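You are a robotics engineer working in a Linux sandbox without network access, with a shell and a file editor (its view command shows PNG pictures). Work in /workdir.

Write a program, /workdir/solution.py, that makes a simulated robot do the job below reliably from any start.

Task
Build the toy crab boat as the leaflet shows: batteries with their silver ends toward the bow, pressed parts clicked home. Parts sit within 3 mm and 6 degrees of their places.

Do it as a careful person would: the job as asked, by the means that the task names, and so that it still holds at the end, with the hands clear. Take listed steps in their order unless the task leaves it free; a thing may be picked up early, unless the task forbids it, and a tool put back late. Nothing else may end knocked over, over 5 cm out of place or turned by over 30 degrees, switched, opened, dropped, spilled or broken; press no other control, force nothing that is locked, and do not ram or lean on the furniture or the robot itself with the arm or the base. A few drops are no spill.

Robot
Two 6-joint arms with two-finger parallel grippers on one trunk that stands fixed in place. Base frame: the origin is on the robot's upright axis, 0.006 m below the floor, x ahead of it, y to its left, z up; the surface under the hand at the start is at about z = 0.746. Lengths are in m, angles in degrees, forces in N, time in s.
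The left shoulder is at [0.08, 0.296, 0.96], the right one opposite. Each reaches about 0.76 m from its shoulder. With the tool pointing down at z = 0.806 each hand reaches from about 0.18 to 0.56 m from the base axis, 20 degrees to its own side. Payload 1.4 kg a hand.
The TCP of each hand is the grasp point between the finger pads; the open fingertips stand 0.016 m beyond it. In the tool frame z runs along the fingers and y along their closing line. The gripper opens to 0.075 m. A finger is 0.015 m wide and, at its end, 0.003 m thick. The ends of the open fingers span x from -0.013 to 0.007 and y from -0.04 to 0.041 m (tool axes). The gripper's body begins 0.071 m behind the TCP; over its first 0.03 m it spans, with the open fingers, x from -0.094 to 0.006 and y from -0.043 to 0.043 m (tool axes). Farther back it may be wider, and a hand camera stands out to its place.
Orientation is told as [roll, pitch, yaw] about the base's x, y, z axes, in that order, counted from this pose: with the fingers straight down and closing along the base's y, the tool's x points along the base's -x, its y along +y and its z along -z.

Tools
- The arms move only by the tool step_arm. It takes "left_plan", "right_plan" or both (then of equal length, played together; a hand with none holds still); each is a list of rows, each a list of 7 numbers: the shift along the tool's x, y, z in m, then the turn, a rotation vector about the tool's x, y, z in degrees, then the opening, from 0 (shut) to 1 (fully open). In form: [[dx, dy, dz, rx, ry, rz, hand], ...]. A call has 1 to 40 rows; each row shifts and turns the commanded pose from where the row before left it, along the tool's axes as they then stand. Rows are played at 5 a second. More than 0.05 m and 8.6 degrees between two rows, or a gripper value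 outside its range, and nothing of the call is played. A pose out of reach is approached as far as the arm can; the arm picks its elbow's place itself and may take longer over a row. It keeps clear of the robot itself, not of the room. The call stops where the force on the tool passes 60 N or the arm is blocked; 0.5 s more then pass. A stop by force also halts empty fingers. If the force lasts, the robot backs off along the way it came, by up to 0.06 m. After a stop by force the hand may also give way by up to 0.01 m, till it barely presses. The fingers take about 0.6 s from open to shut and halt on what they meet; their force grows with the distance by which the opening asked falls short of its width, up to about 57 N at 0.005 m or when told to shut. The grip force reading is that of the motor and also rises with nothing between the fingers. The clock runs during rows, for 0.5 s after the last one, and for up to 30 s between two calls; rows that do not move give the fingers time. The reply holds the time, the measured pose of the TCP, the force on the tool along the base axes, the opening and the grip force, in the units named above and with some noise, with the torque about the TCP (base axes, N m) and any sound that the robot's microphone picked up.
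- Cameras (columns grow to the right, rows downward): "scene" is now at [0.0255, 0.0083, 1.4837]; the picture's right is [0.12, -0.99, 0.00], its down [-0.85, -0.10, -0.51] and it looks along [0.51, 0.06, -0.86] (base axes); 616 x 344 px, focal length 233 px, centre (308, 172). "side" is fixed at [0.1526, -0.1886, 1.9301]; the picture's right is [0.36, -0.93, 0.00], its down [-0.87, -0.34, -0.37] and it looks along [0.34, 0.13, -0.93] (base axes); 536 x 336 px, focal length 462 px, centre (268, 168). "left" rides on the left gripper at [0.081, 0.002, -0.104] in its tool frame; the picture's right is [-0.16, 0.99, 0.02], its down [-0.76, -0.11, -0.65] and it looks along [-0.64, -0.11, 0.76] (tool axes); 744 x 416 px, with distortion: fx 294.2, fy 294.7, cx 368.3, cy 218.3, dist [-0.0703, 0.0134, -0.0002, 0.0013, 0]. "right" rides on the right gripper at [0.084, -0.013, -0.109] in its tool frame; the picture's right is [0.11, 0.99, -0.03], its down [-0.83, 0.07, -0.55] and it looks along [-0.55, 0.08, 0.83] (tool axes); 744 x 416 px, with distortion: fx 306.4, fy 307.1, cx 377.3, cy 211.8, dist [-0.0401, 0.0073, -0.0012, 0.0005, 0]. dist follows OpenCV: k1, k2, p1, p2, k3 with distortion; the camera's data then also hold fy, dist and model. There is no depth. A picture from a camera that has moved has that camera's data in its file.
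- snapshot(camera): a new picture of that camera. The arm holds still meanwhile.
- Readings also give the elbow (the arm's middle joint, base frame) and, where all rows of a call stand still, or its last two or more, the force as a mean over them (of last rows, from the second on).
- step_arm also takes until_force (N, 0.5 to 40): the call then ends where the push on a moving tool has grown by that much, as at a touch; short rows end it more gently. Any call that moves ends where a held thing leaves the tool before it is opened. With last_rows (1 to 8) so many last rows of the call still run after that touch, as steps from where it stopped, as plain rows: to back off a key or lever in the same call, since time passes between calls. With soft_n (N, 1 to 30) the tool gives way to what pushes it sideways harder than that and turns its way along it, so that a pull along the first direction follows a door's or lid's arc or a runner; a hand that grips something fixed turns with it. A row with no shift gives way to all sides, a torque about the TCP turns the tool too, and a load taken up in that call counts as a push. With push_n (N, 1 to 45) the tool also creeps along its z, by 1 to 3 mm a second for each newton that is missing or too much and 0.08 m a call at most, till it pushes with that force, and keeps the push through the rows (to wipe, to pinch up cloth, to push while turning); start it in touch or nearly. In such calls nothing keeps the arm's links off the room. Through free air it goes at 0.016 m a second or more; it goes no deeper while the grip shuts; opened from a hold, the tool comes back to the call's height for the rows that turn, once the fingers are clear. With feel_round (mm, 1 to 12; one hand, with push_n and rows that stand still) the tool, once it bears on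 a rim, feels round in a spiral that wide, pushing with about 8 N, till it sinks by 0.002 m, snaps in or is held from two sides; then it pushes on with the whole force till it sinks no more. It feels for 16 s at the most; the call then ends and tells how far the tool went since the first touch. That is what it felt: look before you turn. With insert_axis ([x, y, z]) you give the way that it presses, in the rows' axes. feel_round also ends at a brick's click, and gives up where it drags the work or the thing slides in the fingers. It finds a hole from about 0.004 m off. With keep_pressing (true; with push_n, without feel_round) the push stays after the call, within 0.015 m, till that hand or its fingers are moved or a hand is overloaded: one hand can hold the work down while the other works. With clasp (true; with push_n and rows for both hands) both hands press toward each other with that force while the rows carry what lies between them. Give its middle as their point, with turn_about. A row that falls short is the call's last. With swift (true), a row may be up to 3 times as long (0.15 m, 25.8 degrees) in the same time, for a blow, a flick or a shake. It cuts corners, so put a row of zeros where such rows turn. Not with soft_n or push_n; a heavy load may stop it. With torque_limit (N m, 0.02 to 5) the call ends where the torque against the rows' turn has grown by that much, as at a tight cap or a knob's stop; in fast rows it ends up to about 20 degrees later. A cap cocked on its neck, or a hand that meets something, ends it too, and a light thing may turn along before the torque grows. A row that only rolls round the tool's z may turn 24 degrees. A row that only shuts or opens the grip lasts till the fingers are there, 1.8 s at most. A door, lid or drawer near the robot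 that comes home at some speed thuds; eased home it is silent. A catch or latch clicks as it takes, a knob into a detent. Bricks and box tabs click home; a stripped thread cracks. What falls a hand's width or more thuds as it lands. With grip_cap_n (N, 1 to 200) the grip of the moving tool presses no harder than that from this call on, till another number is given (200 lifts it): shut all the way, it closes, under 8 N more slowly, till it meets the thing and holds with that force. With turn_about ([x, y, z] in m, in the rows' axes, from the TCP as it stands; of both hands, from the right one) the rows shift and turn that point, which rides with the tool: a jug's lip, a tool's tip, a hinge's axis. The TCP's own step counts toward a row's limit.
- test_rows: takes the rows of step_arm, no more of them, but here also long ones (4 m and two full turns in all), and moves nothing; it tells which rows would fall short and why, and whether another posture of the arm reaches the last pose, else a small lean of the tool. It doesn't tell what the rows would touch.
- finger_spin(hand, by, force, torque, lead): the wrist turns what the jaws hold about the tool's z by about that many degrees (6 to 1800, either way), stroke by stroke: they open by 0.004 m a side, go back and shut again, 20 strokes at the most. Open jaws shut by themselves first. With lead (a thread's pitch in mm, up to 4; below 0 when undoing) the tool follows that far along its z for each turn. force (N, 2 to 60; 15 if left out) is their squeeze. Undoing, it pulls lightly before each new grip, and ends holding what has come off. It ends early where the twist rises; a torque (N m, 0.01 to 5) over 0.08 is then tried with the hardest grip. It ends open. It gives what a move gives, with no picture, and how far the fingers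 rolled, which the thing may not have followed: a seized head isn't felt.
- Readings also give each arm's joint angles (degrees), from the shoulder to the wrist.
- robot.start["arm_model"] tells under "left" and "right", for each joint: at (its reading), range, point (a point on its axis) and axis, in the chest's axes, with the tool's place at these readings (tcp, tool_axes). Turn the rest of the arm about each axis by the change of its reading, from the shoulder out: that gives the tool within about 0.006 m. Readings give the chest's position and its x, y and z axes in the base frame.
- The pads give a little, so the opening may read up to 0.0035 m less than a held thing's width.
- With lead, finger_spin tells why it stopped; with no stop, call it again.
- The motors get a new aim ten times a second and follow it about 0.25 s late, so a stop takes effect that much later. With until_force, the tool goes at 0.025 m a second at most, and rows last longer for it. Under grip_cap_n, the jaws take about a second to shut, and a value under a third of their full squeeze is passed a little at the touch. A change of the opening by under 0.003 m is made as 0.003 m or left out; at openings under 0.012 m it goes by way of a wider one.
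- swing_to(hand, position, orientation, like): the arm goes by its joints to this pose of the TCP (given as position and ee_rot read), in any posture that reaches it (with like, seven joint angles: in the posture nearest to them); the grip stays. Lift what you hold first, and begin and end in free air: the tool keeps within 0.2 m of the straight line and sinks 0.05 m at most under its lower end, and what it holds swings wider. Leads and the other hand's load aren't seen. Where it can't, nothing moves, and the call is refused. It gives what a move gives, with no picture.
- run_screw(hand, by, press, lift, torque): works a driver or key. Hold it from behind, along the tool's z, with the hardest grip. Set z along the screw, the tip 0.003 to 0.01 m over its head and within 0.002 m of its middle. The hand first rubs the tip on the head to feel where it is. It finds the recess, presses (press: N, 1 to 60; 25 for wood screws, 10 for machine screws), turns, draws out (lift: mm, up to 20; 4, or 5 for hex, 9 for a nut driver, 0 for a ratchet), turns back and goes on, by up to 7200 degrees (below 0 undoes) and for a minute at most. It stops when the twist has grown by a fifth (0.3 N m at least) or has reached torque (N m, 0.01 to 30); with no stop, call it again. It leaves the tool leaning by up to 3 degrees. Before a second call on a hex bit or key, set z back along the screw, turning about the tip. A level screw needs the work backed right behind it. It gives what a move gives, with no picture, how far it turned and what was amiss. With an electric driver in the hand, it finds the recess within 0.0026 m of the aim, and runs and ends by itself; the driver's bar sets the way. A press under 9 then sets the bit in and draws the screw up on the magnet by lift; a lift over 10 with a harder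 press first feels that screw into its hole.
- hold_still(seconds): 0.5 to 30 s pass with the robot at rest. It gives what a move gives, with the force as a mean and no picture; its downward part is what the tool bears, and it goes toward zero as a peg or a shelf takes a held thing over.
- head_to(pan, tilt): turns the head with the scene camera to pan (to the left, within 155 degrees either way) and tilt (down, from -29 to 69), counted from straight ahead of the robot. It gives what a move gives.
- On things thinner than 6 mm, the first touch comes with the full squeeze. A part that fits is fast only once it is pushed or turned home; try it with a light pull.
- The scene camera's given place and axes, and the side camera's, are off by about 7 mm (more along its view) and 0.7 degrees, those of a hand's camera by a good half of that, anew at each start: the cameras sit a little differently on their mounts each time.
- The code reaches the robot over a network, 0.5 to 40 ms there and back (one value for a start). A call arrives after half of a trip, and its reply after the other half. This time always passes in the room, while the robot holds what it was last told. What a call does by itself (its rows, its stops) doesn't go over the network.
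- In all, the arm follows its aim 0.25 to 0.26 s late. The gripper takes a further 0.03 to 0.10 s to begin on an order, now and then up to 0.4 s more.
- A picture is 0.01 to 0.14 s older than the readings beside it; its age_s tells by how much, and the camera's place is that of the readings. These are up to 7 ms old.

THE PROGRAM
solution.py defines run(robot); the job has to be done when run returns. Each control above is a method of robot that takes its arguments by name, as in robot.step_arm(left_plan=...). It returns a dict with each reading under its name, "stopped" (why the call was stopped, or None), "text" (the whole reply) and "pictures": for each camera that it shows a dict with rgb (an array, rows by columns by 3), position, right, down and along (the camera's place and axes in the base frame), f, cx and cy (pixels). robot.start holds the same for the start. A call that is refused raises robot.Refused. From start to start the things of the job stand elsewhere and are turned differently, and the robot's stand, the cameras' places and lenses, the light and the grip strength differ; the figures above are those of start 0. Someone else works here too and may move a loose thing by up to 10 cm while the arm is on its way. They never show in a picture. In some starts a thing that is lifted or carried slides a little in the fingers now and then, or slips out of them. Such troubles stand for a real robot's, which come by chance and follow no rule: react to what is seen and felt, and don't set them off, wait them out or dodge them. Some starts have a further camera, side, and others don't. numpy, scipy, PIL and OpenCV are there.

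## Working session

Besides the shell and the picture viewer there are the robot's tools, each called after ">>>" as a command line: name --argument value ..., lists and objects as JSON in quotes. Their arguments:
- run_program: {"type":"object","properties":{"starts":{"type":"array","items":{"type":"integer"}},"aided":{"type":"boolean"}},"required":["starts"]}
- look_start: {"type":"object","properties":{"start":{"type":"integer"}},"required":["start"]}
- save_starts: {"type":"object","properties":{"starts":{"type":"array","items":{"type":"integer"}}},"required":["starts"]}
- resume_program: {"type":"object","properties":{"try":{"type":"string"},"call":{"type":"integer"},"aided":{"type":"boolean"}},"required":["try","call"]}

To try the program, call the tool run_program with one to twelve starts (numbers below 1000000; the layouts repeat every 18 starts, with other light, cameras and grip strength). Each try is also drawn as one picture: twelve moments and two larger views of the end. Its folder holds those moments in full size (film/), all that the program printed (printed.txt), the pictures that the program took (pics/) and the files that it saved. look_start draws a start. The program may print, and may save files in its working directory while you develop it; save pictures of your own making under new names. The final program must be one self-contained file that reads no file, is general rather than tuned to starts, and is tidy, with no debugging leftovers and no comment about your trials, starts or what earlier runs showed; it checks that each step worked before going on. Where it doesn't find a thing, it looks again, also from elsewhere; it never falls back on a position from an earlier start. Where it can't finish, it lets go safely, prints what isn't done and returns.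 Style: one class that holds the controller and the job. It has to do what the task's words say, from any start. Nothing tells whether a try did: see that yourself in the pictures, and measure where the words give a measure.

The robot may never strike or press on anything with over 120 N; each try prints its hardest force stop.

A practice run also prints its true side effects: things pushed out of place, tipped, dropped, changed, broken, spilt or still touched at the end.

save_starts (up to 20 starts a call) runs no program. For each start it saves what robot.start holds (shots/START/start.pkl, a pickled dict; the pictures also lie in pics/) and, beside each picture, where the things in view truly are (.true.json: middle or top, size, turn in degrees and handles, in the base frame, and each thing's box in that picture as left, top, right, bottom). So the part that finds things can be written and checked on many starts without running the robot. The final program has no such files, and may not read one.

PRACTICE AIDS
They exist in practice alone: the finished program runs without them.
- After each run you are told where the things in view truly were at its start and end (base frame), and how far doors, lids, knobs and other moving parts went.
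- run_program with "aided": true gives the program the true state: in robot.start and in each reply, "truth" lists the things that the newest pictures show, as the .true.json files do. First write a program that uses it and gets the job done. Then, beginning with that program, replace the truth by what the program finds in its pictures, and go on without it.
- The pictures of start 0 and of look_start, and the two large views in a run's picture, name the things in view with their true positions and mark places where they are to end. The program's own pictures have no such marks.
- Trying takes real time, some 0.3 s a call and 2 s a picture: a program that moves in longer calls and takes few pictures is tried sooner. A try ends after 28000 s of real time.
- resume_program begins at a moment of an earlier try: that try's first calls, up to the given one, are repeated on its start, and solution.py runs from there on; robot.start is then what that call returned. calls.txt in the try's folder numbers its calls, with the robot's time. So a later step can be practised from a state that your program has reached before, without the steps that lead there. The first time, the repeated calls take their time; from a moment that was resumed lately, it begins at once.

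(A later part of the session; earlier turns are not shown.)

```bash
cd /workdir; cat src/35_shapes.py src/37_robot.py
```

```text
# ---------------------------------------------------------------- the kit, at its nominal size

# Every shape has x toward the bow and z up, as it sits in the finished boat.
STATIONS = np.array([-180, -140, -100, -60, -20, 20, 50, 80, 110, 135, 155, 170, 180])
BEAM = np.array([46.0, 53.0, 55.5, 57.7, 57.6, 57.2, 54.8, 50.9, 43.2, 34.0, 23.3, 12.3, 2.3])


def waterline(z, breadth=1, inset=0, stern=-180, stem=180):
    x = stern + (STATIONS + 180) * (stem - stern) / 360
    port = np.stack(np.broadcast_arrays(x, np.maximum(BEAM * breadth - inset, 0.3), z), 1)
    return np.vstack([port * (1, -1, 1), port[::-1]])


def hull_shape():
    floor, rim, stern, inside, wall = 25.5, 69.4, -180.1, -175.8, 3.9
    shell = [waterline(20, 0.632, 0, stern, 138), waterline(35.6, 0.885, 0, stern, 156.0),
             waterline(rim, 1.004, 0, stern, 179.6), waterline(rim, 1, wall, inside, 177.3),
             waterline(40, 9 / 10, wall, inside, 158), waterline(floor, 2 / 3, wall, inside, 140)]
    wide, slot, tall, bed, thick, kerb, high = 10.2, 7.4, 36.6, 29.1, 2.8, 2.6, 30.4
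    saddle = [(0, floor), (wide, floor), (wide, tall), (slot, tall), (slot, bed), (0, bed)]
    post, pin, span, plate, contact, tab = 5.4, 2.7, 17.0, 26.8, 9.2, 40.6
    cells = (-66.2, -6.1)
    return [loft(shell, ["oxide", "blue", "wood", "wood", "wood"]),
            fence("black", -122.2, 36.5, 30.4, kerb, floor, high), fence("wood", 58.0, 60.2, 30.2, kerb, floor, high),
            *[slab("black", saddle, -thick, thick, shift(x + end) @ turn(Z, a) @ ALONG_Y, (9, floor + 1))
              for x in cells for end in (-span, span) for a in (90, -90)],
            *[block("steel", x + end, 0, 3 / 2, contact, floor, tab) for x in cells for end in (-plate, plate)],
            *[solid for x in (-165.4, 145.1) for solid in (rod("wood", post, floor, rim, shift(x)),
                                                           peg("wood", x, 0, pin, rim, 77, 1))],
            peg("brass", -190.5, 0, 2.8, 40, 59.2, 1), block("brass", -188, 0, 16, 13.6, 35.7, 40.4)]


def slipway_shape():
    return [block("slipway", -17.7, 0, 344.9, 129.4, 0, 8.2), block("slipway", -177.8, 0, 12.1, 66.3, 8, 22.0),
            *[block("steel", -10.0, y, 23.7, 26.3, 0, 3.8) for y in (-78.6, 77.6)]]


def deck_shape():
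    top, wall = 4.2, 2.8
    rail = np.interp(STATIONS, (-180, -20, 50, 110, 155, 180), (11.3, 11.3, 12.3, 16.0, 19.5, 21.9))
    tray = [waterline(0), waterline(top), waterline(rail), waterline(rail, 1, wall, wall - 180, 176),
            waterline(top, 1, wall, wall - 180, 176), waterline(top, 1, wall + 1, wall - 179, 173)]
    long, wide, frame, high = 35.3, 45.2, 2.2, 9.6
    foot, head, tall, notch, out, thick = 10.7, 7.8, 24.0, 17.1, 21.0, 2.3
    cheek = [(0, top), (foot, top), (head, tall), (4.1, tall), (2.7, notch), (0, notch)]
    return [loft(tray, ["brown", "white", "brown", "white", "wood"]),
            *[fence("black", x, long, wide, frame, top, high) for x in (-136.3, -96.2)],
            fence("white", -54.1, 32.3, 38.4, 3.2, top, 11.0),
            *[slab("black", cheek, -thick, thick, shift(-13.1, y) @ turn(Z, a) @ ALONG_Y, (6, top + 4))
              for y in (-out, out) for a in (0, 180)],
            block("wood", 46.1, 0, 49.4, 43.2, top, 17.3), peg("brown", 94.1, 0, 2.9, top, 16.2, 1),
            rod("brown", 6.4, top, 19.3, shift(124.2)),
            *[rod("brown", 3.2, 1, top + 1 / 20, shift(x)) for x in (-165.3, 145.1)]]


def rack_shape():
    top, out = 6.2, 25.1
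    post = shift(78.7, -24.6)
    return [block("wood", 0, 0, 200, 90, 0, top), rod("wood", 2.4, top, 15.7, shift(75.2, 25.1)),
            rod("wood", 5.4, top, 32.6, post), rod("wood", 3.3, top, 50, post),
            *[solid for x in (-82.3, -48.3) for y in (-out, out) for solid in (
                block("wood", x, y, 6, 15, top, 9), *[block("wood", x, y + d, 6, 3, top, 17.9) for d in (-9, 9)])],
            *[block("wood", x, 0, 3.8, 36.1, top, 9.2) for x in (-2.4, 20.4)]]


def ballast_shape():
    return [block("lead", 0, 0, 53.6, 23.6, 0, 15.3)]


def motor_shape():
    wide, tall, radius, axle = 23.7, 17.4, 3.1, shift(z=9) @ ALONG_X
    return [cushion("steel", -3.5, 20.4, wide, tall, radius), cushion("red", 11.3, 9.4, wide, tall, radius),
            rod("steel", 1, -22, -14, axle), rod("brass", 2.8, -25.9, -20.2, axle)]


def battery_shape():
    radius, end = 6.8, 24.2
    return [lathe(["cell", "steel"], [(radius, -end), (radius, 9.3), (radius, end)], ALONG_X)]


def rudder_shape():
    radius, bore, foot, thick, aft, crown, fore = 6.7, 3.0, 18.3, 1.8, -35.8, 40.1, -9.0
    blade = [(-30.8, 0), (fore, 0), (fore, 20), (-6, 20), (-6, crown), (-16.0, crown), (aft, 22.0), (aft, 4.1)]
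    return [lathe("oxide", [(radius, foot), (radius, 42), (bore, 42), (bore, foot)], hollow=True),
            slab("oxide", blade, -thick, thick, ALONG_Y)]


def creel_shape():
    base, half, spring, top, end, hoop, band = 4, 15.0, 10.5, 26.7, 19.2, 6.0, 1.2
    arch = [(half * np.cos(a), spring + (top - spring) * np.sin(a)) for a in np.linspace(0, np.pi, 11)]
    ribs = np.array([hoop - band, hoop + band, end - 2 * band, end - 1 / 10, end])
    rings = [[(x, z, y) for x, z in [(half, base), *arch, (-half, base)]] for y in np.r_[-ribs[::-1], ribs]]
    return [block("brown", 0, 0, 28.9, 38.9, 0, base), loft(rings, ["net", "black"] * 4 + ["net"], ALONG_Y)]


def drum_shape():
    flange, inner, outer = 10.7, 14.5, 17.8
    return [rod("rope", 8.7, -inner, inner, ALONG_Y), rod("brass", 2.4, -26, 26, ALONG_Y),
            rod("brass", flange, inner, outer, ALONG_Y), rod("brass", flange, -outer, -inner, ALONG_Y)]


def hatch_shape():
    under, top = 5.7, 8.3
    return [block("green", 0, 0, 25, 31, 0, under), block("green", 0, 0, 34.1, 40.0, under, top),
            rod("brass", 5.8, top, 18.9)]


def mast_shape():
    foot = 7.9
    return [lathe("spar", [(foot, 0), (foot, 14.9), (3.7, 18), (2.7, 125)]),
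            rod("spar", 1.8, -26, 26, shift(z=97.4) @ ALONG_Y),
            lathe("white", [(2, 124), (4.2, 127), (4.1, 130), (2, 133)], facets=12)]


def ring_shape():
    a = np.arange(12) * np.pi / 6
    radius, half = 12.5, 5.1
    return [lathe([(["orange"] * 3 + ["white"] * 3) * 4],
                  np.c_[radius + 5.0 * np.cos(a), half + half * np.sin(a)], hollow=True)]


def wheelhouse_shape():
    long, wide, sill, lintel = 56.2, 50.2, 24.6, 35.3
    return [fence(["white", "white", "shade", "white"], 0, long, wide, 3.3, 0, 41.8),
            *[block("glass", long / 2, y, 1, 10.7, sill, lintel) for y in (-14.5, 0, 14.5)],
            *[block("glass", 13.5, y, 18.3, 1, sill, lintel) for y in (-wide / 2, wide / 2)],
            *[block("brown", -13.0, y, 15.5, 1, 3.5, 34.5) for y in (-wide / 2, wide / 2)]]


def roof_shape():
    under, top = 6.5, 10.2
    return [block("red", 0, 0, 49, 43, 0, under), block("red", 0, 0, 65.5, 55.5, under, top),
            rod("wood", 5.7, top, 22.2, shift(-16.1)),
            *[peg("brass", 20.1, y, 2.1, top, 18.5, 1 / 2) for y in (-18.0, 18.0)]]


def light_shape(paint):
    radius, glass, base = 6.6, 6.3, 3.9
    return [rod("black", radius, 0, base), lathe(paint, [(glass, base), (glass, 13.6), (2.8, 16.5)])]


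def stack_shape():
    radius, bore, top = 10.7, 6.2, 35.0
    return [lathe(["yellow", "black", "black", "black", "yellow"],
                  [(radius, 0), (radius, 26.3), (radius, top), (bore, top), (bore, 0)], hollow=True)]


def twofold(axis, height=0):
    return shift(z=height) @ turn(axis, [0, 180]) @ shift(z=-height)


def design(solids, twins=np.eye(4)[None], axis=None):
    """A kind of thing: its shape, the turns that leave it looking the same, and the axis of a round one."""
    return Record(solids=solids, twins=twins, axis=axis)


DESIGNS = {
    "hull on slipway": design(hull_shape() + slipway_shape()),
    "hull": design(hull_shape()),
    "slipway": design(slipway_shape()),
    "deck": design(deck_shape()),
    "rack": design(rack_shape()),
    "roof": design(roof_shape()),
    "wheelhouse": design(wheelhouse_shape()),
    "creel": design(creel_shape(), twofold(Z)),
    "hatch": design(hatch_shape(), twofold(Z)),
    "ballast": design(ballast_shape(), pairs(twofold(X, 7.8), twofold(Z))),
    "battery": design(battery_shape(), axis=X),
    "ring": design(ring_shape(), twofold(X, 5), Z),
    "rudder": design(rudder_shape()),
    "stack": design(stack_shape(), axis=Z),
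    "drum": design(drum_shape(), twofold(Z), Y),
    "motor": design(motor_shape(), twofold(X, 9)),
    "mast": design(mast_shape(), twofold(Z)),
    "red light": design(light_shape("red lamp"), axis=Z),
    "green light": design(light_shape("green lamp"), axis=Z),
}


def new_thing(kind, scale):
    made = DESIGNS[kind]
    twins = pose(made.twins[:, :3, :3], scale * made.twins[:, :3, 3])
    thing = Record(kind=kind, mesh=mesh_of(made.solids, scale), twins=twins, axis=made.axis, pose=None,
                   sure=True, fitted=False, clicked=False)
    thing.rests = resting_poses(thing)
    return thing


def lookalikes(thing, step):
    """All turns that leave a thing looking the same, for a round one in steps of so many degrees."""
    return thing.twins if thing.axis is None else pairs(thing.twins, turn(thing.axis, np.arange(0, 360, step)))


def resting_poses(thing):
    """The ways in which a thing can lie on a level top, with its middle over the origin; the upright way first."""
    corners = thing.mesh.corners
    a, b, c = corners[thing.mesh.faces.T]
    volumes = dot(a, np.cross(b, c))
    centre = volumes @ (a + b + c) / 4 / volumes.sum()
    planes = ConvexHull(corners - centre).equations
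    feet = -planes[:, :3] * planes[:, 3:]
    steady = -planes[(feet @ planes[:, :3].T + planes[:, 3]).max(1) < 1e-6, :3]
    ups, turns = [Z], lookalikes(thing, 10)[:, :3, :3]
    for way in (Y, -Y, X, -X, -Z):
        up = steady[(steady @ way).argmax()]
        if angle(up, way) < 25 and angle((turns @ up)[:, None], np.array(ups)).min() > 35:
            ups.append(up)
    rests = np.array([pose(Rotation.align_vectors([Z], [up])[0].as_matrix()) for up in ups])
    middles = carry(rests, thing.mesh.middle)
    return shift(-middles[:, 0], -middles[:, 1], -carry(rests, corners)[..., 2].min(1)) @ rests
# ---------------------------------------------------------------- the robot's own shape

# Sections of a finger: z, its two ends along x, and its inner and outer face beyond half the opening.
FINGER = np.array([(-58, -94, 6.3, 2.8, 23), (-50, -76, 6.3, 2.5, 22), (-40, -57, 6.3, 1.8, 19),
                   (-30, -44, 6.3, 1.2, 14.5), (-20, -34, 6.3, .7, 10), (-10, -25, 6.3, .4, 6),
                   (0, -18, 6.3, .2, 4.2), (10, -11, 5.5, 0, 2.5), (15.5, -6, 3, 0, 1.2)])


def finger_shape(side, margin):
    rings = [[(x, side * y, z + margin) for x, y in ((fore + margin, outer + margin), (aft - margin, outer + margin),
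                                                     (aft - margin, inner), (fore + margin, inner))][::side]
             for z, aft, fore, inner, outer in FINGER]
    return [loft(rings, "robot")]


FINGER_MESHES = {side: mesh_of(finger_shape(side, 0.8)) for side in (1, -1)}
PALM_MESH = mesh_of([block("robot", -44, 0, 106, 132, -95, -56), block("robot", -44, 0, 80, 80, -230, -95),
                     block("robot", 30, 0, 100, 24, -135, -112)])
CAMERA_MESH = mesh_of([block("robot", 0, 0, 44, 44, -34, 4)])
LINK_MESHES = {j: mesh_of([rod("robot", 58, -50, length(np.array(LINKS[j + 1])) + 50,
                               turn(Y, np.degrees(np.arctan2(LINKS[j + 1][0], LINKS[j + 1][2]))))]) for j in (1, 2, 3)}


def arm_bodies(frames, opening, mount, own):
    """What of an arm can hide things from a camera, which may be its own."""
    bodies = [(PALM_MESH, frames[6])] + [(FINGER_MESHES[s], frames[6] @ shift(y=s * opening / 2)) for s in (1, -1)]
    if not own:
        bodies += [(CAMERA_MESH, frames[6] @ mount)] + [(LINK_MESHES[j], frames[j]) for j in LINK_MESHES]
    return [Record(mesh=mesh, pose=place) for mesh, place in bodies]
```

```bash
cd /workdir; cat src/40_edges.py src/45_find.py
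```

```text
# ---------------------------------------------------------------- fitting shapes to pictures

# The room's light, and that light as the boat's wood throws it back.
LIGHTS = np.array([(1, 1, 1), (.8, .74, .68), (.6, .52, .42), (.45, .33, .2)])


def tint(rgb, white):
    """Brightness, redness and yellowness of colours, where white is the table's colour."""
    red, green, blue = np.moveaxis(rgb / np.float32(white), -1, 0)
    total = red + green + blue + 0.3
    return np.stack([np.log(total / 3.3), (red - green) / total, ((red + green) / 2 - blue) / total], -1)


def paint_distance(tints, paints):
    """Squared distance of tints from paints, in units of each paint's spread."""
    hue = unit(PAINT_TABLE[:, 1:3] + 1e-6).astype(np.float32)[paints]
    off, spread = tints - PAINT_TABLE[paints, :3], PAINT_TABLE[paints, 3:]
    return ((off[..., 0] / spread[..., 0]) ** 2 + (dot(off[..., 1:], hue) / spread[..., 1]) ** 2
            + ((off[..., 1] * hue[..., 1] - off[..., 2] * hue[..., 0]) / spread[..., 2]) ** 2)


def cast(eye, ways, bodies):
    """What rays from one point meet first: its distance, normal, paint and the body's index (-1 for none)."""
    nearness, normal = np.full(len(ways), 1e-6), np.zeros((len(ways), 3))
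    paint, owner = np.zeros(len(ways), int), np.full(len(ways), -1)
    for number, body in enumerate(bodies):
        mesh, rot = body.mesh, body.pose[:3, :3]
        origin = (eye - body.pose[:3, 3]) @ rot
        toward = mesh.middle - origin
        reach = toward @ toward - mesh.radius ** 2
        rays = np.flatnonzero(ways @ (rot @ toward) > np.sqrt(reach)) if reach > 0 else np.arange(len(ways))
        if not len(rays):
            continue
        corners = mesh.corners - origin
        height = dot(mesh.normals, corners[mesh.faces[:, 0]])
        front = np.flatnonzero(height < -1e-6)
        if not len(front):
            continue
        triangles, local = corners[mesh.faces[front].T], (ways[rays] @ rot).astype(np.float32)
        near = local @ (mesh.normals[front] / height[front, None]).T.astype(np.float32)
        for side in unit(np.cross(triangles, triangles[[1, 2, 0]])).astype(np.float32):
            near *= local @ side.T <= 1e-6
        face = near.argmax(1)
        near = near[np.arange(len(rays)), face]
        closer = near > nearness[rays]
        rays, face = rays[closer], front[face[closer]]
        nearness[rays], normal[rays], paint[rays], owner[rays] = near[closer], mesh.normals[face] @ rot.T, mesh.paints[face], number
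    return 1 / nearness, normal, paint, owner


def visible_edges(view, body, scene, most=260, focus=None):
    """Points along the edges of a body that should show in a picture, with the paints on their two sides."""
    mesh, to_camera, eye = body.mesh, inverse(view.pose) @ body.pose, view.pose[:3, 3]
    corners = carry(to_camera, mesh.corners)
    facing = (dot(mesh.normals @ to_camera[:3, :3].T, corners[mesh.faces[:, 0]]) < 0)[mesh.beside].sum(1)
    chosen = (facing == 1) | (mesh.marked & (facing == 2))
    edges = mesh.edges[chosen]
    a, b = corners[edges.T]
    run = np.cumsum(np.r_[0, length(unit(a) - unit(b)) * view.focal[0]])
    steps = np.arange(0.7, run[-1], max(2.0, run[-1] / most / 4))
    edge = np.searchsorted(run, steps) - 1
    share = (steps - run[edge]) / np.diff(run)[edge]
    points, along = a[edge] + share[:, None] * (b - a)[edge], unit(b - a)[edge]
    kept = np.flatnonzero((points[:, 2] > 25) & in_picture(view, to_pixels(view, points), 4))
    if focus is not None:
        kept = kept[length(carry(view.pose, points[kept]) - focus) < 75]
    kept = kept[np.linspace(0, len(kept), min(most, len(kept)), endpoint=False).astype(int)]
    points, along = points[kept], along[kept]
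    sight, aside = unit(points), unit(np.cross(points, along)) / view.focal[0]
    ways = unit(sight + np.array([0, -1.3, 1.3])[:, None, None] * aside).reshape(-1, 3) @ view.pose[:3, :3].T
    reach, normal, paint, _ = (np.reshape(x, (3, len(points)) + x.shape[1:]) for x in cast(eye, ways, scene + view.robot))
    shows = (paint[1] != paint[2]) | (dot(normal[1], normal[2]) < 0.85)
    own = mesh.paints[mesh.beside[chosen][edge[kept]]]
    shows &= (facing[chosen][edge[kept]] == 1) | (np.sort(own, 1) == np.sort(paint[1:].T, 1)).all(1)
    shows &= (reach[0] > length(points) - 0.5) & (paint != PAINT["robot"]).all(0)
    contrast = length((PAINT_TABLE[paint[1, shows], :3] - PAINT_TABLE[paint[2, shows], :3]) * (1.5, 8, 8)).clip(0.4, 1)
    return Record(points=carry(inverse(to_camera), points[shows]), along=along[shows] @ to_camera[:3, :3], contrast=contrast,
                  paints=paint[1:, shows].T, ends=edges[edge[kept[shows]]], share=share[kept[shows]])


def edge_candidates(view, place, edges, reach, lights):
    """Searches the picture across each edge point: the search lines, and where and how well edges fit on them."""
    to_camera = inverse(view.pose) @ place
    pixels = to_pixels(view, carry(to_camera, edges.points))
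    along = unit(to_pixels(view, carry(to_camera, edges.points + 0.05 * edges.along)) - pixels)
    across = along[:, ::-1] * (-1, 1)
    steps = np.arange(-2 * int(reach) - 5, 2 * int(reach) + 6) / 2
    line = pixels[:, None] + steps[:, None] * across[:, None]
    colour = sum(sample(view.rgb, line + offset * along[:, None]).astype(np.float32) for offset in (-1, 0, 1)) / 3
    slope = length(colour[:, 4:] + colour[:, 3:-1] - colour[:, 1:-3] - colour[:, :-4]) / 3
    before, peak, after = slope[:, :-2], slope[:, 1:-1], slope[:, 2:]
    tints = tint(colour, view.white * lights[:, None, None])
    worth = (peak > before) * (peak >= after) * peak ** 2 / (peak ** 2 + (2.5 + length(colour[:, 3:-3]) / 45) ** 2)
    for side, part in enumerate((tints[:, :, :-6], tints[:, :, 6:])):
        worth = worth * (0.1 + 0.9 / (1 + (paint_distance(part, edges.paints[:, side, None]).min(0) / 12) ** 2))
    offset = steps[3:-3] + np.clip((after - before) / np.maximum(2 * (2 * peak - before - after), 1e-3), -1, 1) / 2
    best = np.argsort(-worth, 1)[:, :4]
    return across, dot(pixels, across)[:, None] + np.take_along_axis(offset, best, 1), np.take_along_axis(worth, best, 1)


def edge_errors(line, blur):
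    """For each edge point: how far off the picture's edge is, its weight, its fit, and its gradient in space."""
    view = line.view
    local = carry(inverse(view.pose) @ line.body.pose, line.edges.points * line.stretch)
    probes = dot(to_pixels(view, local + np.vstack([np.zeros(3), 0.01 * np.eye(3)])[:, None]), line.across)
    off = line.spots - probes[0][:, None]
    like = line.worth * np.exp(-0.5 * (off / blur) ** 2)
    total = like.sum(1)
    return (like * off).sum(1) / (total + 1e-9), total / (total + 0.25), like.max(1), local, 100 * (probes[1:] - probes[0]).T


def fit_edges(views, scene, bodies, movers, reaches=(6, 3), stretch=1e-6, focus=None, lights=LIGHTS[:1]):
    """Moves things and cameras till the edges of the bodies meet the pictures'; gives how well each body fits.

    A mover is a list of things and views that move as one, and the covariance of the first one's pose, about
    its middle and along its own axes. The first body may also grow by stretch. Of the others, only the edges
    near the focus count."""
    size, grown = 1 + 6 * len(movers), 1.0
    prior, moved = np.linalg.inv(block_diag(stretch ** 2, *[spread for _, spread in movers])), np.zeros(size)
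    for reach in reaches:
        lines = []
        for view, body in itertools.product(views, bodies):
            first = body is bodies[0]
            edges = visible_edges(view, body, scene, 900 if body.mesh.radius > 90 else 300, None if first else focus)
            if len(edges.points) > 3:
                edges.points = edges.points * (grown if first else 1)
                across, spots, worth = edge_candidates(view, body.pose, edges, reach, lights)
                lines.append(Record(view=view, body=body, edges=edges, across=across, spots=spots, worth=worth, stretch=1.0))
        for blur in np.geomspace(max(reach / 2, 1), max(reach / 5, 0.7), 5):
            normal, pull = prior.copy(), -prior @ moved
            pivots = [group[0].pose @ shift(*group[0].mesh.middle) if hasattr(group[0], "mesh") else group[0].pose
                      for group, _ in movers]
            for line in lines:
                line.error, line.weight, line.fit, local, gradient = edge_errors(line, blur)
                rows = np.zeros((len(local), size))
                if line.body is bodies[0]:
                    rows[:, 0] = dot(gradient, local - carry(inverse(line.view.pose), line.body.pose[:3, 3]))
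                for number, (group, _) in enumerate(movers):
                    sign = among(line.body, group) - among(line.view, group)
                    if sign:
                        into = inverse(pivots[number]) @ line.view.pose
                        push = sign * gradient @ into[:3, :3].T
                        rows[:, 1 + 6 * number:7 + 6 * number] = np.hstack([push, np.cross(carry(into, local), push)])
                weight = line.weight / blur ** 2 / (1 + line.weight.sum() / 150)
                normal, pull = normal + rows.T @ (rows * weight[:, None]), pull + rows.T @ (weight * line.error)
            change = np.linalg.solve(normal, pull)
            moved, grown = moved + change, grown * (1 + change[0])
            for line in lines:
                line.stretch *= 1 + change[0] * (line.body is bodies[0])
            for (group, _), pivot, step in zip(movers, pivots, nudge(change[1:].reshape(-1, 6))):
                for one in group:
                    one.pose = nudge(six_of(pivot @ step @ inverse(pivot) @ one.pose))
    fits, counts = np.zeros((2, len(bodies)))
    for line in lines:
        own = np.array([line.body is body for body in bodies])
        fits, counts = fits + own * (line.fit @ line.edges.contrast), counts + own * line.edges.contrast.sum()
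    return Record(scores=fits / (counts + 8), counts=counts, grown=grown, lines=lines)


def camera_movers(views):
    return [([view], view.slack) for view in views]


def upright_spread(place, level, height, lean, swing):
    """A pose's covariance along its own axes, from spreads that are given about the room's vertical."""
    into = np.kron(np.eye(2), place[:3, :3].T)
    return into @ np.diag([level, level, height, *np.radians([lean, lean, swing])]) ** 2 @ into.T
# ---------------------------------------------------------------- finding things

# From here on places count from the table: z is 0 on its top, while x and y are about those of the robot.
TABLE = Record(kind="table", mesh=mesh_of([block("table", 500, -50, 900, 1700, -20, -4)]), pose=np.eye(4))
BIG = ("hull on slipway", "hull", "slipway", "deck", "rack")
SHADES = np.stack(np.meshgrid(*[np.arange(2, 256, 4, dtype=np.float32)] * 3, indexing="ij"), -1).reshape(-1, 3)


def grid(low, high, step, z=0.0):
    x, y = np.meshgrid(np.arange(low[0], high[0], step), np.arange(low[1], high[1], step), indexing="ij")
    return np.stack([x, y, 0.0 * x + z], -1)


def plane_pose(points, share):
    """The nearly level plane that has the given share of the points below it."""
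    rows = np.c_[points[:, :2] - (500, 0), np.ones(len(points))]
    plane = np.array([0, 0, np.quantile(points[:, 2], share)])
    for blur in np.geomspace(15, 4, 60):
        off = points[:, 2] - rows @ plane
        weight = np.where(off > 0, share, 1 - share) / np.maximum(abs(off), 0.2) / (1 + (off / blur / 2) ** 4)
        plane = np.linalg.solve(rows.T @ (rows * weight[:, None]) + np.diag([300, 300, 0]), rows.T @ (weight * points[:, 2]))
    return shift(500, 0, plane[2]) @ nudge([0, 0, 0, plane[1], -plane[0], 0]) @ shift(-500)


def find_leaflet(marks, rng):
    """The leaning board behind the work, as a solid wedge, from the marks of its print."""
    marks = marks[(abs(marks[:, 0] - 800) < 260) & (abs(marks[:, 1]) < 750) & (abs(marks[:, 2] - 170) < 160)]
    if len(marks) < 20:
        return None
    a, b, c = marks[rng.integers(len(marks), size=(3, 600))]
    normals = unit(np.cross(b - a, c - a))
    on = (abs(normals @ marks.T - dot(normals, a)[:, None]) < 3) & (abs(abs(normals[:, 2:]) - 0.5) < 0.25)
    sheet = marks[on[on.sum(1).argmax()]]
    if len(sheet) < 20:
        return None
    normal = np.linalg.svd(sheet - sheet.mean(0), full_matrices=False)[2][2]
    normal *= np.sign(normal[2])
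    back = -unit(normal * (1, 1, 0))
    place = pose(at=back * (normal @ sheet.mean(0)) / (normal @ back)) @ turn(Z, heading(back))
    along = np.sort(carry(inverse(place), sheet)[:, 1])
    along = max(np.split(along, np.flatnonzero(np.diff(along) > 70) + 1), key=len)
    lean = 310 * normal[2] / length(normal[:2])
    wedge = slab("any", [(0, 0), (lean + 30, 0), (lean + 30, 310), (lean, 310)], -along[-1] - 25, 25 - along[0], ALONG_Y)
    return Record(kind="leaflet", mesh=mesh_of([wedge]), pose=place, fitted=False)


def silhouette(view, bodies):
    """The pixels that bodies cover."""
    mask = np.zeros(view.rgb.shape[:2], np.uint8)
    for body in bodies:
        into = inverse(view.pose) @ body.pose
        corners = carry(into, body.mesh.corners)
        faces = body.mesh.faces
        faces = faces[(dot(body.mesh.normals @ into[:3, :3].T, corners[faces[:, 0]]) < 0) & (corners[faces, 2] > 2).all(1)]
        for triangle in np.round(to_pixels(view, corners)).astype(np.int32)[faces]:
            cv2.fillConvexPoly(mask, triangle, 1)
    return cv2.dilate(mask, np.ones((5, 5), np.uint8)) > 0


def in_sight(view, points, bodies, border=4):
    """Which points a picture shows, with none of the bodies and nothing of the robot in front of them."""
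    local = carry(inverse(view.pose), points)
    seen = (local[:, 2] > 30) & in_picture(view, to_pixels(view, local), border)
    eye = view.pose[:3, 3]
    seen[seen] = cast(eye, unit(points[seen] - eye), bodies + view.robot)[0] > length(local[seen]) - 1
    return seen


def table_white(views):
    """The table's colour in one camera's pictures."""
    points = grid((330, -550), (700, 450), 15).reshape(-1, 3)
    colours = np.vstack([sample(view.rgb, to_pixels(view, carry(inverse(view.pose), points)))[in_sight(view, points, [])]
                         for view in views]).astype(float)
    return np.median(colours[colours.min(1) > 0.72 * colours.max(1)], 0)


def paint_odds(white):
    """For each paint and colour, the log odds in front of the table, of the big things and of the room."""
    tints = tint(SHADES, white)
    odds = np.array([np.exp(-0.5 * paint_distance(tints, number)) / np.prod(paint[3:], dtype=np.float32) + 25
                     for number, paint in enumerate(PAINTS.values())])
    kit = sum(share * odds[PAINT[name]] for name, share in
              (("wood", .6), ("slipway", .1), ("table", .1), ("brown", .1), ("blue", .05), ("black", .05)))
    table = 12 + odds[PAINT["table"]] * (0.2 + np.exp(-0.5 * (tints[:, 0] / 0.12) ** 2))
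    return np.hstack([np.log(odds / table), np.log(odds / kit),
                      np.log(odds / 100).clip(max=0.3), 0 * odds[:, :1]]).clip(-3, 3)


def index_colours(view, top, scene):
    """Notes for each pixel its column in paint_odds and the doubled direction of the edges near it.

    The robot, and the small things that are known, count for nothing."""
    big = [body for body in scene if body.kind in BIG]
    small = [body for body in scene if body.kind in DESIGNS and body.kind not in BIG]
    rows, columns = view.rgb.shape[:2]
    ways = to_rays(view, grid((1.5, 1.5), (columns, rows), 4)[..., :2].swapaxes(0, 1)) @ view.pose[:3, :3].T
    ground = view.pose[:3, 3] + ways * view.pose[2, 3] / np.maximum(-ways[:, 2:], 1e-3)
    room = cv2.resize(inside(top, ground).reshape(rows // 4, -1), (columns, rows)) < 0
    room |= silhouette(view, [body for body in scene if body.kind == "leaflet"])
    code = (view.rgb >> 2).astype(np.int32) @ np.int32([4096, 64, 1])
    code += len(SHADES) * np.where(silhouette(view, big), 1, 2 * room)
    code[silhouette(view, view.robot + small)] = code[[0, -1]] = code[:, [0, -1]] = 3 * len(SHADES)
    slope = cv2.Sobel(view.rgb, cv2.CV_32F, 1, 0) + 1j * cv2.Sobel(view.rgb, cv2.CV_32F, 0, 1)
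    grain = -(slope ** 2).sum(2) / ((abs(slope) ** 2).sum(2) + 9000) * (code < 2 * len(SHADES))
    grain = cv2.GaussianBlur(np.float32(np.dstack([grain.real, grain.imag])), None, 2)
    view.code, view.grain = code, np.int8(127 * grain)


def pixel_cells(view, local):
    rows, columns = view.code.shape
    pixels = (to_pixels(view, local) + 0.5).astype(np.int32)
    return pixels[..., 1].clip(0, rows - 1), pixels[..., 0].clip(0, columns - 1)


def paint_votes(view, local, paints):
    return view.odds[paints, view.code[pixel_cells(view, local)]]


def edge_votes(view, local, along):
    """How well the picture's edges run along the given directions, at points in the camera's axes."""
    x, y = np.moveaxis(unit(along[..., :2] * local[..., 2:] - local[..., :2] * along[..., 2:]), -1, 0)
    grain = view.grain[pixel_cells(view, local)]
    return (grain[..., 0] * (x * x - y * y) + grain[..., 1] * (2 * x * y)) / 127


def bare_share(views, points, bodies, darkest):
    """For each point, the share of its pictures in which it has the table's colour; nan where none shows it."""
    bare, total = np.zeros(len(points)), np.zeros(len(points))
    for view in views:
        seen = in_sight(view, points, bodies)
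        local = carry(inverse(view.pose), points[seen])
        tints = tint(sample(view.rgb, to_pixels(view, local)), view.white)
        bare[seen] += ((tints[:, 0] > darkest) & (length(tints[:, 1:]) < 0.035)) / length(local) ** 2
        total[seen] += 1 / length(local) ** 2
    return bare / np.where(total > 0, total, np.nan)


def find_table_top(views):
    """The corners of the table's top."""
    points = grid((100, -1000), (1000, 900), 10)
    bare = bare_share(views, points.reshape(-1, 3), [], -0.4).reshape(points.shape[:2]) > 0.7
    patches = ndimage.label(ndimage.binary_opening(bare, iterations=2))[0]
    sizes = np.bincount(patches.ravel()) * (np.arange(patches.max() + 1) > 0)
    inner = np.bincount(patches[(abs(points[..., 0] - 550) < 200) & (abs(points[..., 1] + 50) < 450)], minlength=len(sizes))
    return cv2.boxPoints(cv2.minAreaRect(np.float32(points[((sizes > 0) & (inner > 100))[patches], :2]))).astype(float)


def inside(corners, points):
    """How far points lie inside a convex outline."""
    sides = unit(np.roll(corners, -1, 0) - corners)[:, ::-1] * (-1, 1)
    sides *= np.sign(dot(sides, corners.mean(0) - corners))[:, None]
    return (points[..., :2] @ sides.T - dot(sides, corners)).min(-1)


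def ground_under(points, bodies):
    """The height of the highest surface over each point, and the index of its body."""
    heights, owners = np.zeros(len(points)), np.full(len(points), -1)
    for number, body in enumerate(bodies):
        eye = carry(body.pose, body.mesh.middle) + 4000 * Z
        ways = unit(points * (1, 1, 0) + 20 * Z - eye)
        tops = eye[2] + ways[:, 2] * cast(eye, ways, [body])[0]
        owners[tops > heights] = number
        heights = np.maximum(heights, tops)
    return heights, owners


def view_ranks(views, points, bodies, count):
    """For each view and point, whether it is among the nearest so many views that show the point."""
    far = np.array([np.where(in_sight(view, points, bodies, 8), length(points - view.pose[:3, 3]), np.inf)
                    for view in views])
    return (far.argsort(0).argsort(0) < count) & np.isfinite(far)


def nearest_views(views, point, bodies, count):
    return [view for view, good in zip(views, view_ranks(views, point[None], bodies, count)[:, 0]) if good]


def rough_score(views, chosen, mesh, poses, count):
    """How much of the pictures a shape explains by its colours and creases, for groups of poses and their views."""
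    points, faces = surface_points(mesh, count)
    a, b = mesh.corners[mesh.edges[mesh.marked].T]
    run = np.cumsum(length(b - a))
    spacing = 2 * run[-1] / count
    steps = np.arange(spacing / 2, run[-1] * (15 < mesh.radius < 90), spacing)
    edge = np.searchsorted(run, steps)
    along = unit(b - a)[edge]
    points = np.float32(np.vstack([points, b[edge] - (run[edge] - steps)[:, None] * along]))
    beside = mesh.normals[mesh.beside[mesh.marked][edge].T]
    score = np.zeros(poses.shape[:2])
    for view, groups in zip(views, chosen):
        for group in np.array_split(np.flatnonzero(groups), groups.sum() * poses.shape[1] * count // 60000 + 1):
            into = np.float32(inverse(view.pose) @ poses[group])
            local, eye = carry(into, points), -(unit(into[..., None, :3, 3]) @ into[..., :3, :3])[..., 0, :]
            colours = paint_votes(view, local[..., :count, :], mesh.paints[faces])
            edges = edge_votes(view, local[..., count:, :], along @ into[..., :3, :3].swapaxes(-1, -2))
            score[group] += dot(np.maximum(eye @ mesh.normals[faces].T, 0), colours) * mesh.areas.sum() / count
            score[group] += dot(np.maximum(eye @ beside[0].T, eye @ beside[1].T) > 0, edges) * spacing * min(mesh.radius - 8, 25)
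    return score / np.maximum(chosen.sum(0), 1)[:, None]


def painted_spots(views, chosen, mesh, spots, most):
    """The indices of the spots round which the pictures show most of a shape's colours."""
    votes = np.zeros(len(spots))
    for view, good in zip(views, chosen):
        local = carry(inverse(view.pose), spots[good] + 6 * Z)
        votes[good] += paint_votes(view, local[:, None], np.unique(mesh.paints)).max(1)
        votes[good] += length(view.grain[pixel_cells(view, local)] / 30)
    votes = np.r_[np.maximum(votes / np.maximum(chosen.sum(0), 1), 0) ** 2, 0]
    return np.argsort(-votes[cKDTree(spots).query(spots, 21, distance_upper_bound=10)[1]].sum(1))[:most]


def likely_poses(views, thing, spots, bodies, rests, rng, count, lean):
    """The poses over the spots in which the thing's colours best match the pictures, and their scores."""
    mesh, big, long = thing.mesh, thing.kind in BIG, thing.mesh.radius > 55
    chosen = view_ranks(views, spots + 10 * Z, bodies, 8 if long else 4)
    if not big:
        kept = painted_spots(views, chosen, mesh, spots, 100 * count)
        spots, chosen = spots[kept], chosen[:, kept]
    yaws, same = turn(Z, np.arange(0, 360, 10 if long else 18)), lookalikes(thing, 30)
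    poses = pose(at=spots)[:, None] @ pairs(yaws, rests)
    score = rough_score(views, chosen, mesh, poses, 120 if long else 50)
    starts = []
    for _ in range(2 * count):
        spot, way = np.unravel_index(score.argmax(), score.shape)
        starts.append((spot, way))
        rivals = sum(length(spots[other] - spots[spot]) < min(1.5 * mesh.radius, 70) for other, lying in starts
                     if lying % len(rests) == way % len(rests))
        alike = apart(poses[0, :, None], poses[0, way] @ same)[1].min(1) < 40
        alike[way % len(rests)::len(rests)] |= rivals > 4
        score[np.ix_(length(spots - spots[spot]) < min(1.5 * mesh.radius, 60), alike)] = -np.inf
    poses, chosen = poses[tuple(np.transpose(starts))], chosen[:, [spot for spot, _ in starts]]
    for size in (1, 1, 0.6, 0.4, 0.25):
        steps = rng.normal(size=(40, 6)) * size * [3 + 4 * big, 3 + 4 * big, lean / 4, *np.radians([lean, lean, 10 - 6 * long])]
        steps[0] = 0
        middles = pose(at=carry(poses, mesh.middle))
        tries = middles[:, None] @ nudge(steps) @ (inverse(middles) @ poses)[:, None]
        score = rough_score(views, chosen, mesh, tries, 500 if long else 250)
        poses, score = tries[np.arange(len(tries)), score.argmax(1)], score.max(1)
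    order = []
    for number in np.argsort(-score):
        far, turned = apart(poses[order, None] @ same @ shift(*mesh.middle), poses[number] @ shift(*mesh.middle))
        if len(order) < count and not ((far < 2 + 6 * big) & (turned < 18)).any():
            order.append(number)
    return poses[order], score[order]


def copies(views):
    return [Record(**vars(view)) for view in views]


def levelled(thing, place):
    """The pose nearest to a given one in which a thing lies as it would on a level top."""
    ups = (thing.rests[:, 2, :3] @ lookalikes(thing, 2)[:, :3, :3]).reshape(-1, 3) @ place[:3, :3].T
    middle = pose(at=carry(place, thing.mesh.middle))
    place = middle @ pose(Rotation.align_vectors([Z], [ups[ups[:, 2].argmax()]])[0].as_matrix()) @ inverse(middle) @ place
    lowest = carry(place, thing.mesh.corners)[:, 2].min()
    return shift(z=-lowest * (lowest < 3)) @ place


def fitted(views, thing, place, scene, lean=0, stretch=1e-6):
    """A rough pose of a thing, fitted to the edges in the nearest pictures; it leans only if that fits clearly better."""
    big, trial = thing.kind in BIG, Record(mesh=thing.mesh, pose=place)
    near = copies(nearest_views(views, carry(place, thing.mesh.middle) + 3 * Z, scene, 10 if big else 6))
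    raised = carry(place, thing.mesh.corners)[:, 2].min() > 2 and not big
    spread = upright_spread(place, 10 if big else 4, 3 if raised or lean or big else 1.2, max(lean, 1), 15)
    fit = fit_edges(near, scene + [trial, TABLE], [trial], [([trial], spread)] + camera_movers(near),
                    (20, 12, 6, 3) if big else (6, 3), stretch, lights=LIGHTS[:4 if raised else 1])
    flat = lean and fitted(views, thing, levelled(thing, trial.pose), scene)
    return flat if flat and flat.score > fit.scores[0] - 0.06 else Record(pose=trial.pose, score=fit.scores[0], grown=fit.grown)


def find_thing(views, thing, spots, scene, rests, rng, count=8, lean=0, stretch=1e-6):
    """The best of a thing's likely poses, or None if none fits the pictures' edges."""
    big, best, merit = thing.kind in BIG, None, 0
    for place, rough in zip(*likely_poses(views, thing, spots, scene, rests, rng, count, lean)) if len(spots) else ():
        if rough <= 0 or merit > (0.5 if big else 0.72) * rough ** 0.2:
            break
        fit = fitted(views, thing, place, scene, lean, stretch)
        if fit.score * rough ** 0.2 > merit:
            best, merit = fit, fit.score * rough ** 0.2
    for swing in ((180, 0) if big else (0, 90, 180, 90, 15, -15)) if best else ():
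        middle = pose(at=carry(best.pose, thing.mesh.middle))
        if best.score < 0.62:
            fit = fitted(views, thing, middle @ turn(Z, swing) @ inverse(middle) @ best.pose, scene, lean, stretch)
            best = max(best, fit, key=lambda one: one.score)
    return best if best and best.score > 0.36 else None


def open_spots(views, top, scene, low, high, step):
    """Places on the table or the rack where the pictures show something that isn't known yet."""
    points = grid(low, high, step)
    flat = points.reshape(-1, 3)
    heights, owners = ground_under(flat, scene)
    on_rack = np.array([body.kind == "rack" for body in scene] + [False])[owners]
    usable = ((heights < 10) & ~np.array([body.kind == "deck" for body in scene] + [False])[owners] | on_rack)
    usable &= inside(top, flat) > 0
    flat[:, 2] = np.where(on_rack, np.minimum(heights, 7), heights)
    covered = np.zeros(len(flat), bool)
    covered[usable] = bare_share(views, flat[usable] + 4 * Z, scene, -0.23) < 0.4
    covered = ndimage.binary_dilation(covered.reshape(points.shape[:2])).ravel()
    return flat[covered & usable]
```

```bash
cd /workdir; cat dev/m_base.py dev/m_q.py dev/sm dev/lg dev/fm.py
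```

```text
import pickle,time,os,glob,sys,functools,copy
np.set_printoptions(precision=1,suppress=True,linewidth=200);cv2.setNumThreads(1)
START=int(os.getcwd().split('start')[-1].split('_')[0]);T0=time.time();OUT=open('log.txt','w');DEV=Record(n=0,b=None,k=0,depth=0,pics=0,truth={})
def P(*x): print('%4d %4.0f %4.0f'%(DEV.n,DEV.b.reply['t'] if DEV.b else 0,time.time()-T0)+' '*DEV.depth,*x,file=OUT,flush=True)
class Spy:
    def __init__(s,r): s.r=r;s.start=r.start;s.Refused=r.Refused
    def __getattr__(s,k):
        def f(**kw):
            try: r=getattr(s.r,k)(**kw)
            except s.r.Refused as e: DEV.n+=1;P('REFUSED',k,e);raise
            DEV.n+=1
            if k=='snapshot':
                DEV.pics+=1;DEV.truth=r.get('truth') or []
            else:
                for l in r['text'].split('\n'):
                    if l and not l.startswith(('t:','left_','right_','chest','head pan','stops so far')) and 'joints allow' not in l: P('!',l[:200])
            return r
        return f
def crop(v,at,size,n,lines):
    a=np.array(at)-v.pose[:3,3];d=length(a);a=a/d;r=unit(np.cross(a,Z));W=pose(np.stack([r,np.cross(a,r),a],1),v.pose[:3,3]);f=n*d/size
    y,x=np.mgrid[:n,:n];uv=to_pixels(v,carry(inverse(v.pose)@W,np.stack([(x-n/2)/f,(y-n/2)/f,1+0*x],-1))).astype(np.float32)
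    im=(255*(cv2.remap(v.rgb,uv,None,cv2.INTER_CUBIC)/255)**.8).astype(np.uint8)
    for l in lines:
        if l.view is v:
            p=carry(inverse(W)@l.body.pose,l.edges.points)
            for q,w in zip(p[:,:2]/p[:,2:]*f+n/2,l.fit):
                if abs(q).max()<3000: cv2.circle(im,(int(q[0]*16),int(q[1]*16)),10,(255,0,255) if w<.25 else (0,255,255) if l.body is lines[0].body else (0,255,0),-1,cv2.LINE_AA,4)
    return im
def where(p): return '%s up%s hd%.0f'%(p.pose[:3,3],p.pose[2,:3],heading(p.pose[:3,0])) if p.pose is not None else None
def mv(m): return m and '%s c%.0f w%.0f op%s tilt %.0f>%.0f to%s'%(m.arm.hand,m.cost,m.width,np.array(m.openings),angle((m.start@m.grip)[:3,2],-Z),angle((m.goal@m.grip)[:3,2],-Z),m.goal[:3,3])
def hook(name,before=None,after=None):
    if not hasattr(BoatBuilder,name): return
    f=getattr(BoatBuilder,name)
    def g(s,*a,**k):
        c=before and before(s,*a,**k);DEV.depth+=1;r=f(s,*a,**k);DEV.depth-=1
        if after: after(s,r,c,*a,**k)
        return r
    setattr(BoatBuilder,name,g)
def save(s,*a):
    d={k:v for k,v in vars(s).items() if k not in('robot','reply','views')};keep=[(a,a.odds) for a in s.arms.values()]
    for a,_ in keep: a.odds=None
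    pickle.dump(d,open('ck%d.pkl'%DEV.n,'wb'))
    for a,o in keep: a.odds=o
def slim(v): return Record(**{k:x for k,x in vars(v).items() if k not in('odds','code','grain')})
def refit0(s,part,views,spread,base=None,held=False,**k):
    pickle.dump(Record(scale=s.scale,things=[(t.kind,t.pose,t is part,t is base,t.fitted) for t in s.scene() if t.kind!='leaflet'],views=[slim(v) for v in views],spread=spread,held=held),open('fit%d.pkl'%DEV.n,'wb'));return part.pose,[v.pose for v in views],base and base.pose
def refit1(s,r,c,part,views,spread,base=None,held=False,**k):
    m=carry(part.pose,part.mesh.middle*(1,1,.3));P('refit',(100*np.array(r.scores)).astype(int),r.counts.astype(int),'mv',m-carry(c[0],part.mesh.middle*(1,1,.3)),'%.1f'%apart(c[0],part.pose)[1],'c',*[carry(v.pose@inverse(p),m)-m for v,p in zip(views+[base],c[1]+[c[2]])] if base else '')
    cv2.imwrite('fit%d.jpg'%DEV.n,np.hstack([crop(v,m,min(2*part.mesh.radius+40,110 if part.kind!='deck' else 400),330,r.lines) for v in views])[...,::-1])
hook('refit',refit0,refit1)
hook('fit_part',lambda s,st:(save(s),P('=====',st.kind)),lambda s,r,c,st:P('=====',st.kind,r))
hook('pick',lambda s,p,m:(save(s),P('pick',p.kind,where(p),mv(m))),lambda s,r,c,p,m:P('picked',r,'op %.1f'%m.arm.opening,m.arm.squeeze))
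hook('settle',lambda s,*a,**k:DEV.n,lambda s,r,c,*a,**k:(r>1.4 or DEV.n-c>5) and P('settle',DEV.n-c,'%.1f'%r))
hook('travel',None,lambda s,r,c,a,g:r or P('NO WAY',a.hand,s.posture(a),g))
hook('locate',None,lambda s,r,c,p:P('locate',r,where(p)))
hook('search',None,lambda s,r,c,p,v,m,re:P('search',re,len(v),r and '%.2f'%r.score))
hook('misfit',None,lambda s,r,c,p,st:length(r[0])<30 and P('misfit',r[0],'%.1f'%r[1]))
def off(s,a): return six_of(inverse(DEV.seat)@s.tool(a)@a.grasp)*[1,1,1,57,57,57]
hook('insert',lambda s,a,p,st,seat:setattr(DEV,'seat',seat),lambda s,r,c,a,p,st,seat:P('inserted',r,off(s,a),'entry %.1f'%(st.entry*s.scale)))
DEV.z=[]
hook('push',None,lambda s,r,c,a,pt,f,*x:a.held and hasattr(DEV,'seat') and DEV.z.append(off(s,a)[2]))
hook('press_home',lambda s,*a:DEV.z.clear(),lambda s,r,c,a,*x:P('pressed',r,np.array(DEV.z),'op %.1f'%a.opening))
def quick(b):
    d=glob.glob(f'/workdir/runs/01[234]_start{START}')[0];D=pickle.load(open(d+'/cal.pkl','rb'));R=pickle.load(open(d+'/det.pkl','rb'));I=inverse(R.level)
    b.level,b.scale,b.top,b.things,b.trunk=R.level,R.s,R.top,[R.leaflet],Record(mesh=TRUNK_MESH,pose=I)
    for (h,a),f in zip(b.arms.items(),D.faults):
        a.root,a.faults,a.mount=I@arm_root(h)@nudge(f[4]),f,D.mount[h]@nudge(f[3]);b.swing(a,mirrored(h,PARKED));a.asked=0;a.white=R.white[h];a.odds=paint_odds(a.white)
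    for k,p,*_ in R.P+[('slipway',R.P[0][1])]: t=new_thing(k,R.s);t.pose=p;b.things.append(t);t.fitted=k=='hull'
    R.leaflet.fitted=False
def begin(robot,resume=None):
    b=DEV.b=BoatBuilder(Spy(robot))
    if robot.start['t']>0:
        d,DEV.n=open('/workdir/dev/resume').read().split();DEV.n=int(DEV.n);vars(b).update(pickle.load(open(f'/workdir/runs/{d}/ck{DEV.n}.pkl','rb')))
        for a in b.arms.values(): a.odds=paint_odds(a.white)
    else: quick(b)
    return b
def run(robot):
    b=begin(robot);done=[t.kind for t in b.things[1:] if t.fitted]
    for st in STEPS[:NSTEP]:
        if st.kind in done: done.remove(st.kind);continue
        if not b.fit_part(st) and st.kind in('deck','wheelhouse','roof'): break
NSTEP=17
#!/usr/bin/env python3
# sm RUN... : one line per step
import sys,re,glob
for run in sys.argv[1:]:
  for d in sorted(glob.glob('/workdir/runs/'+(run if '_' in run else run+'_*'))):
    print('##',d[14:]);cur=''
    for l in open(d+'/log.txt'):
        if not re.match(r' *\d+ +\d+ +\d+ ',l): continue
        n,t,rt,r=l.split(None,3);r=re.sub(r' +',' ',r.strip()).replace('[ ','[').replace('. ',' ').replace(' ]',']');w=r.split()
        if w[0]=='=====':
            if w[-1] in('True','False'): print(cur,'' if w[-1]=='True' else 'FAILED');cur=''
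            else: cur and print(cur);cur=f'{n} '+' '.join(w[1:])+':'
        elif w[0]=='pick': m=re.search(r'(left|right) (c\d+ w\d+)',r);cur+=f' <{n}{m[1][0].upper()} {m[2]}>'
        elif w[0]=='picked': cur+=' nopick' if w[1]=='False' else ''
        elif w[0]=='inserted': cur+=' in' if w[1]=='True' else ' x'
        elif w[0]=='pressed': cur+=' P'+w[1][0]+r[r.index('['):r.index(']')+1]
        elif w[0]=='misfit': cur+=' m'+r[7:]
        elif w[0]=='locate': cur+=' loc'+w[1][0]
        elif w[0]=='search': cur+=' s'+w[1]
        elif w[0]=='!': cur+=' !'+re.sub(r'stopped in row \d+ |heard: ','',r[2:])[:38]
        elif w[0] not in('refit','settle'): cur+=f' {n}:'+r[:60]
    print(cur,'end',n,t,rt)
#!/bin/bash
# lg RUN [from] [to]
awk -v a=${2:-0} -v b=${3:-99999} '$1+0>=a && $1+0<=b {$2="";$3="";print}' $(ls -d /workdir/runs/*$1 | tail -1)/log.txt | sed -E 's/ +/ /g; s/\[ /[/g; s/\. /  /g; s/ +/ /g; s/ ?\.?\]/]/g' | cut -c1-200
import sys,cv2,numpy as np,glob
# fm.py RUN cols n1 n2 ... : mosaic of fitN.jpg
d=glob.glob('/workdir/runs/*'+sys.argv[1])[-1];cols=int(sys.argv[2]);T=[]
for n in sys.argv[3:]:
    im=cv2.imread(f'{d}/fit{n}.jpg')
    for i in range(im.shape[1]//330):
        t=im[:,330*i:330*i+330].copy();cv2.putText(t,n,(3,16),0,.55,(0,0,255),2);T.append(t)
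T+=[0*T[0]]*(-len(T)%cols);cv2.imwrite('/workdir/dev/v.png',np.vstack([np.hstack(T[i:i+cols]) for i in range(0,len(T),cols)]))
```

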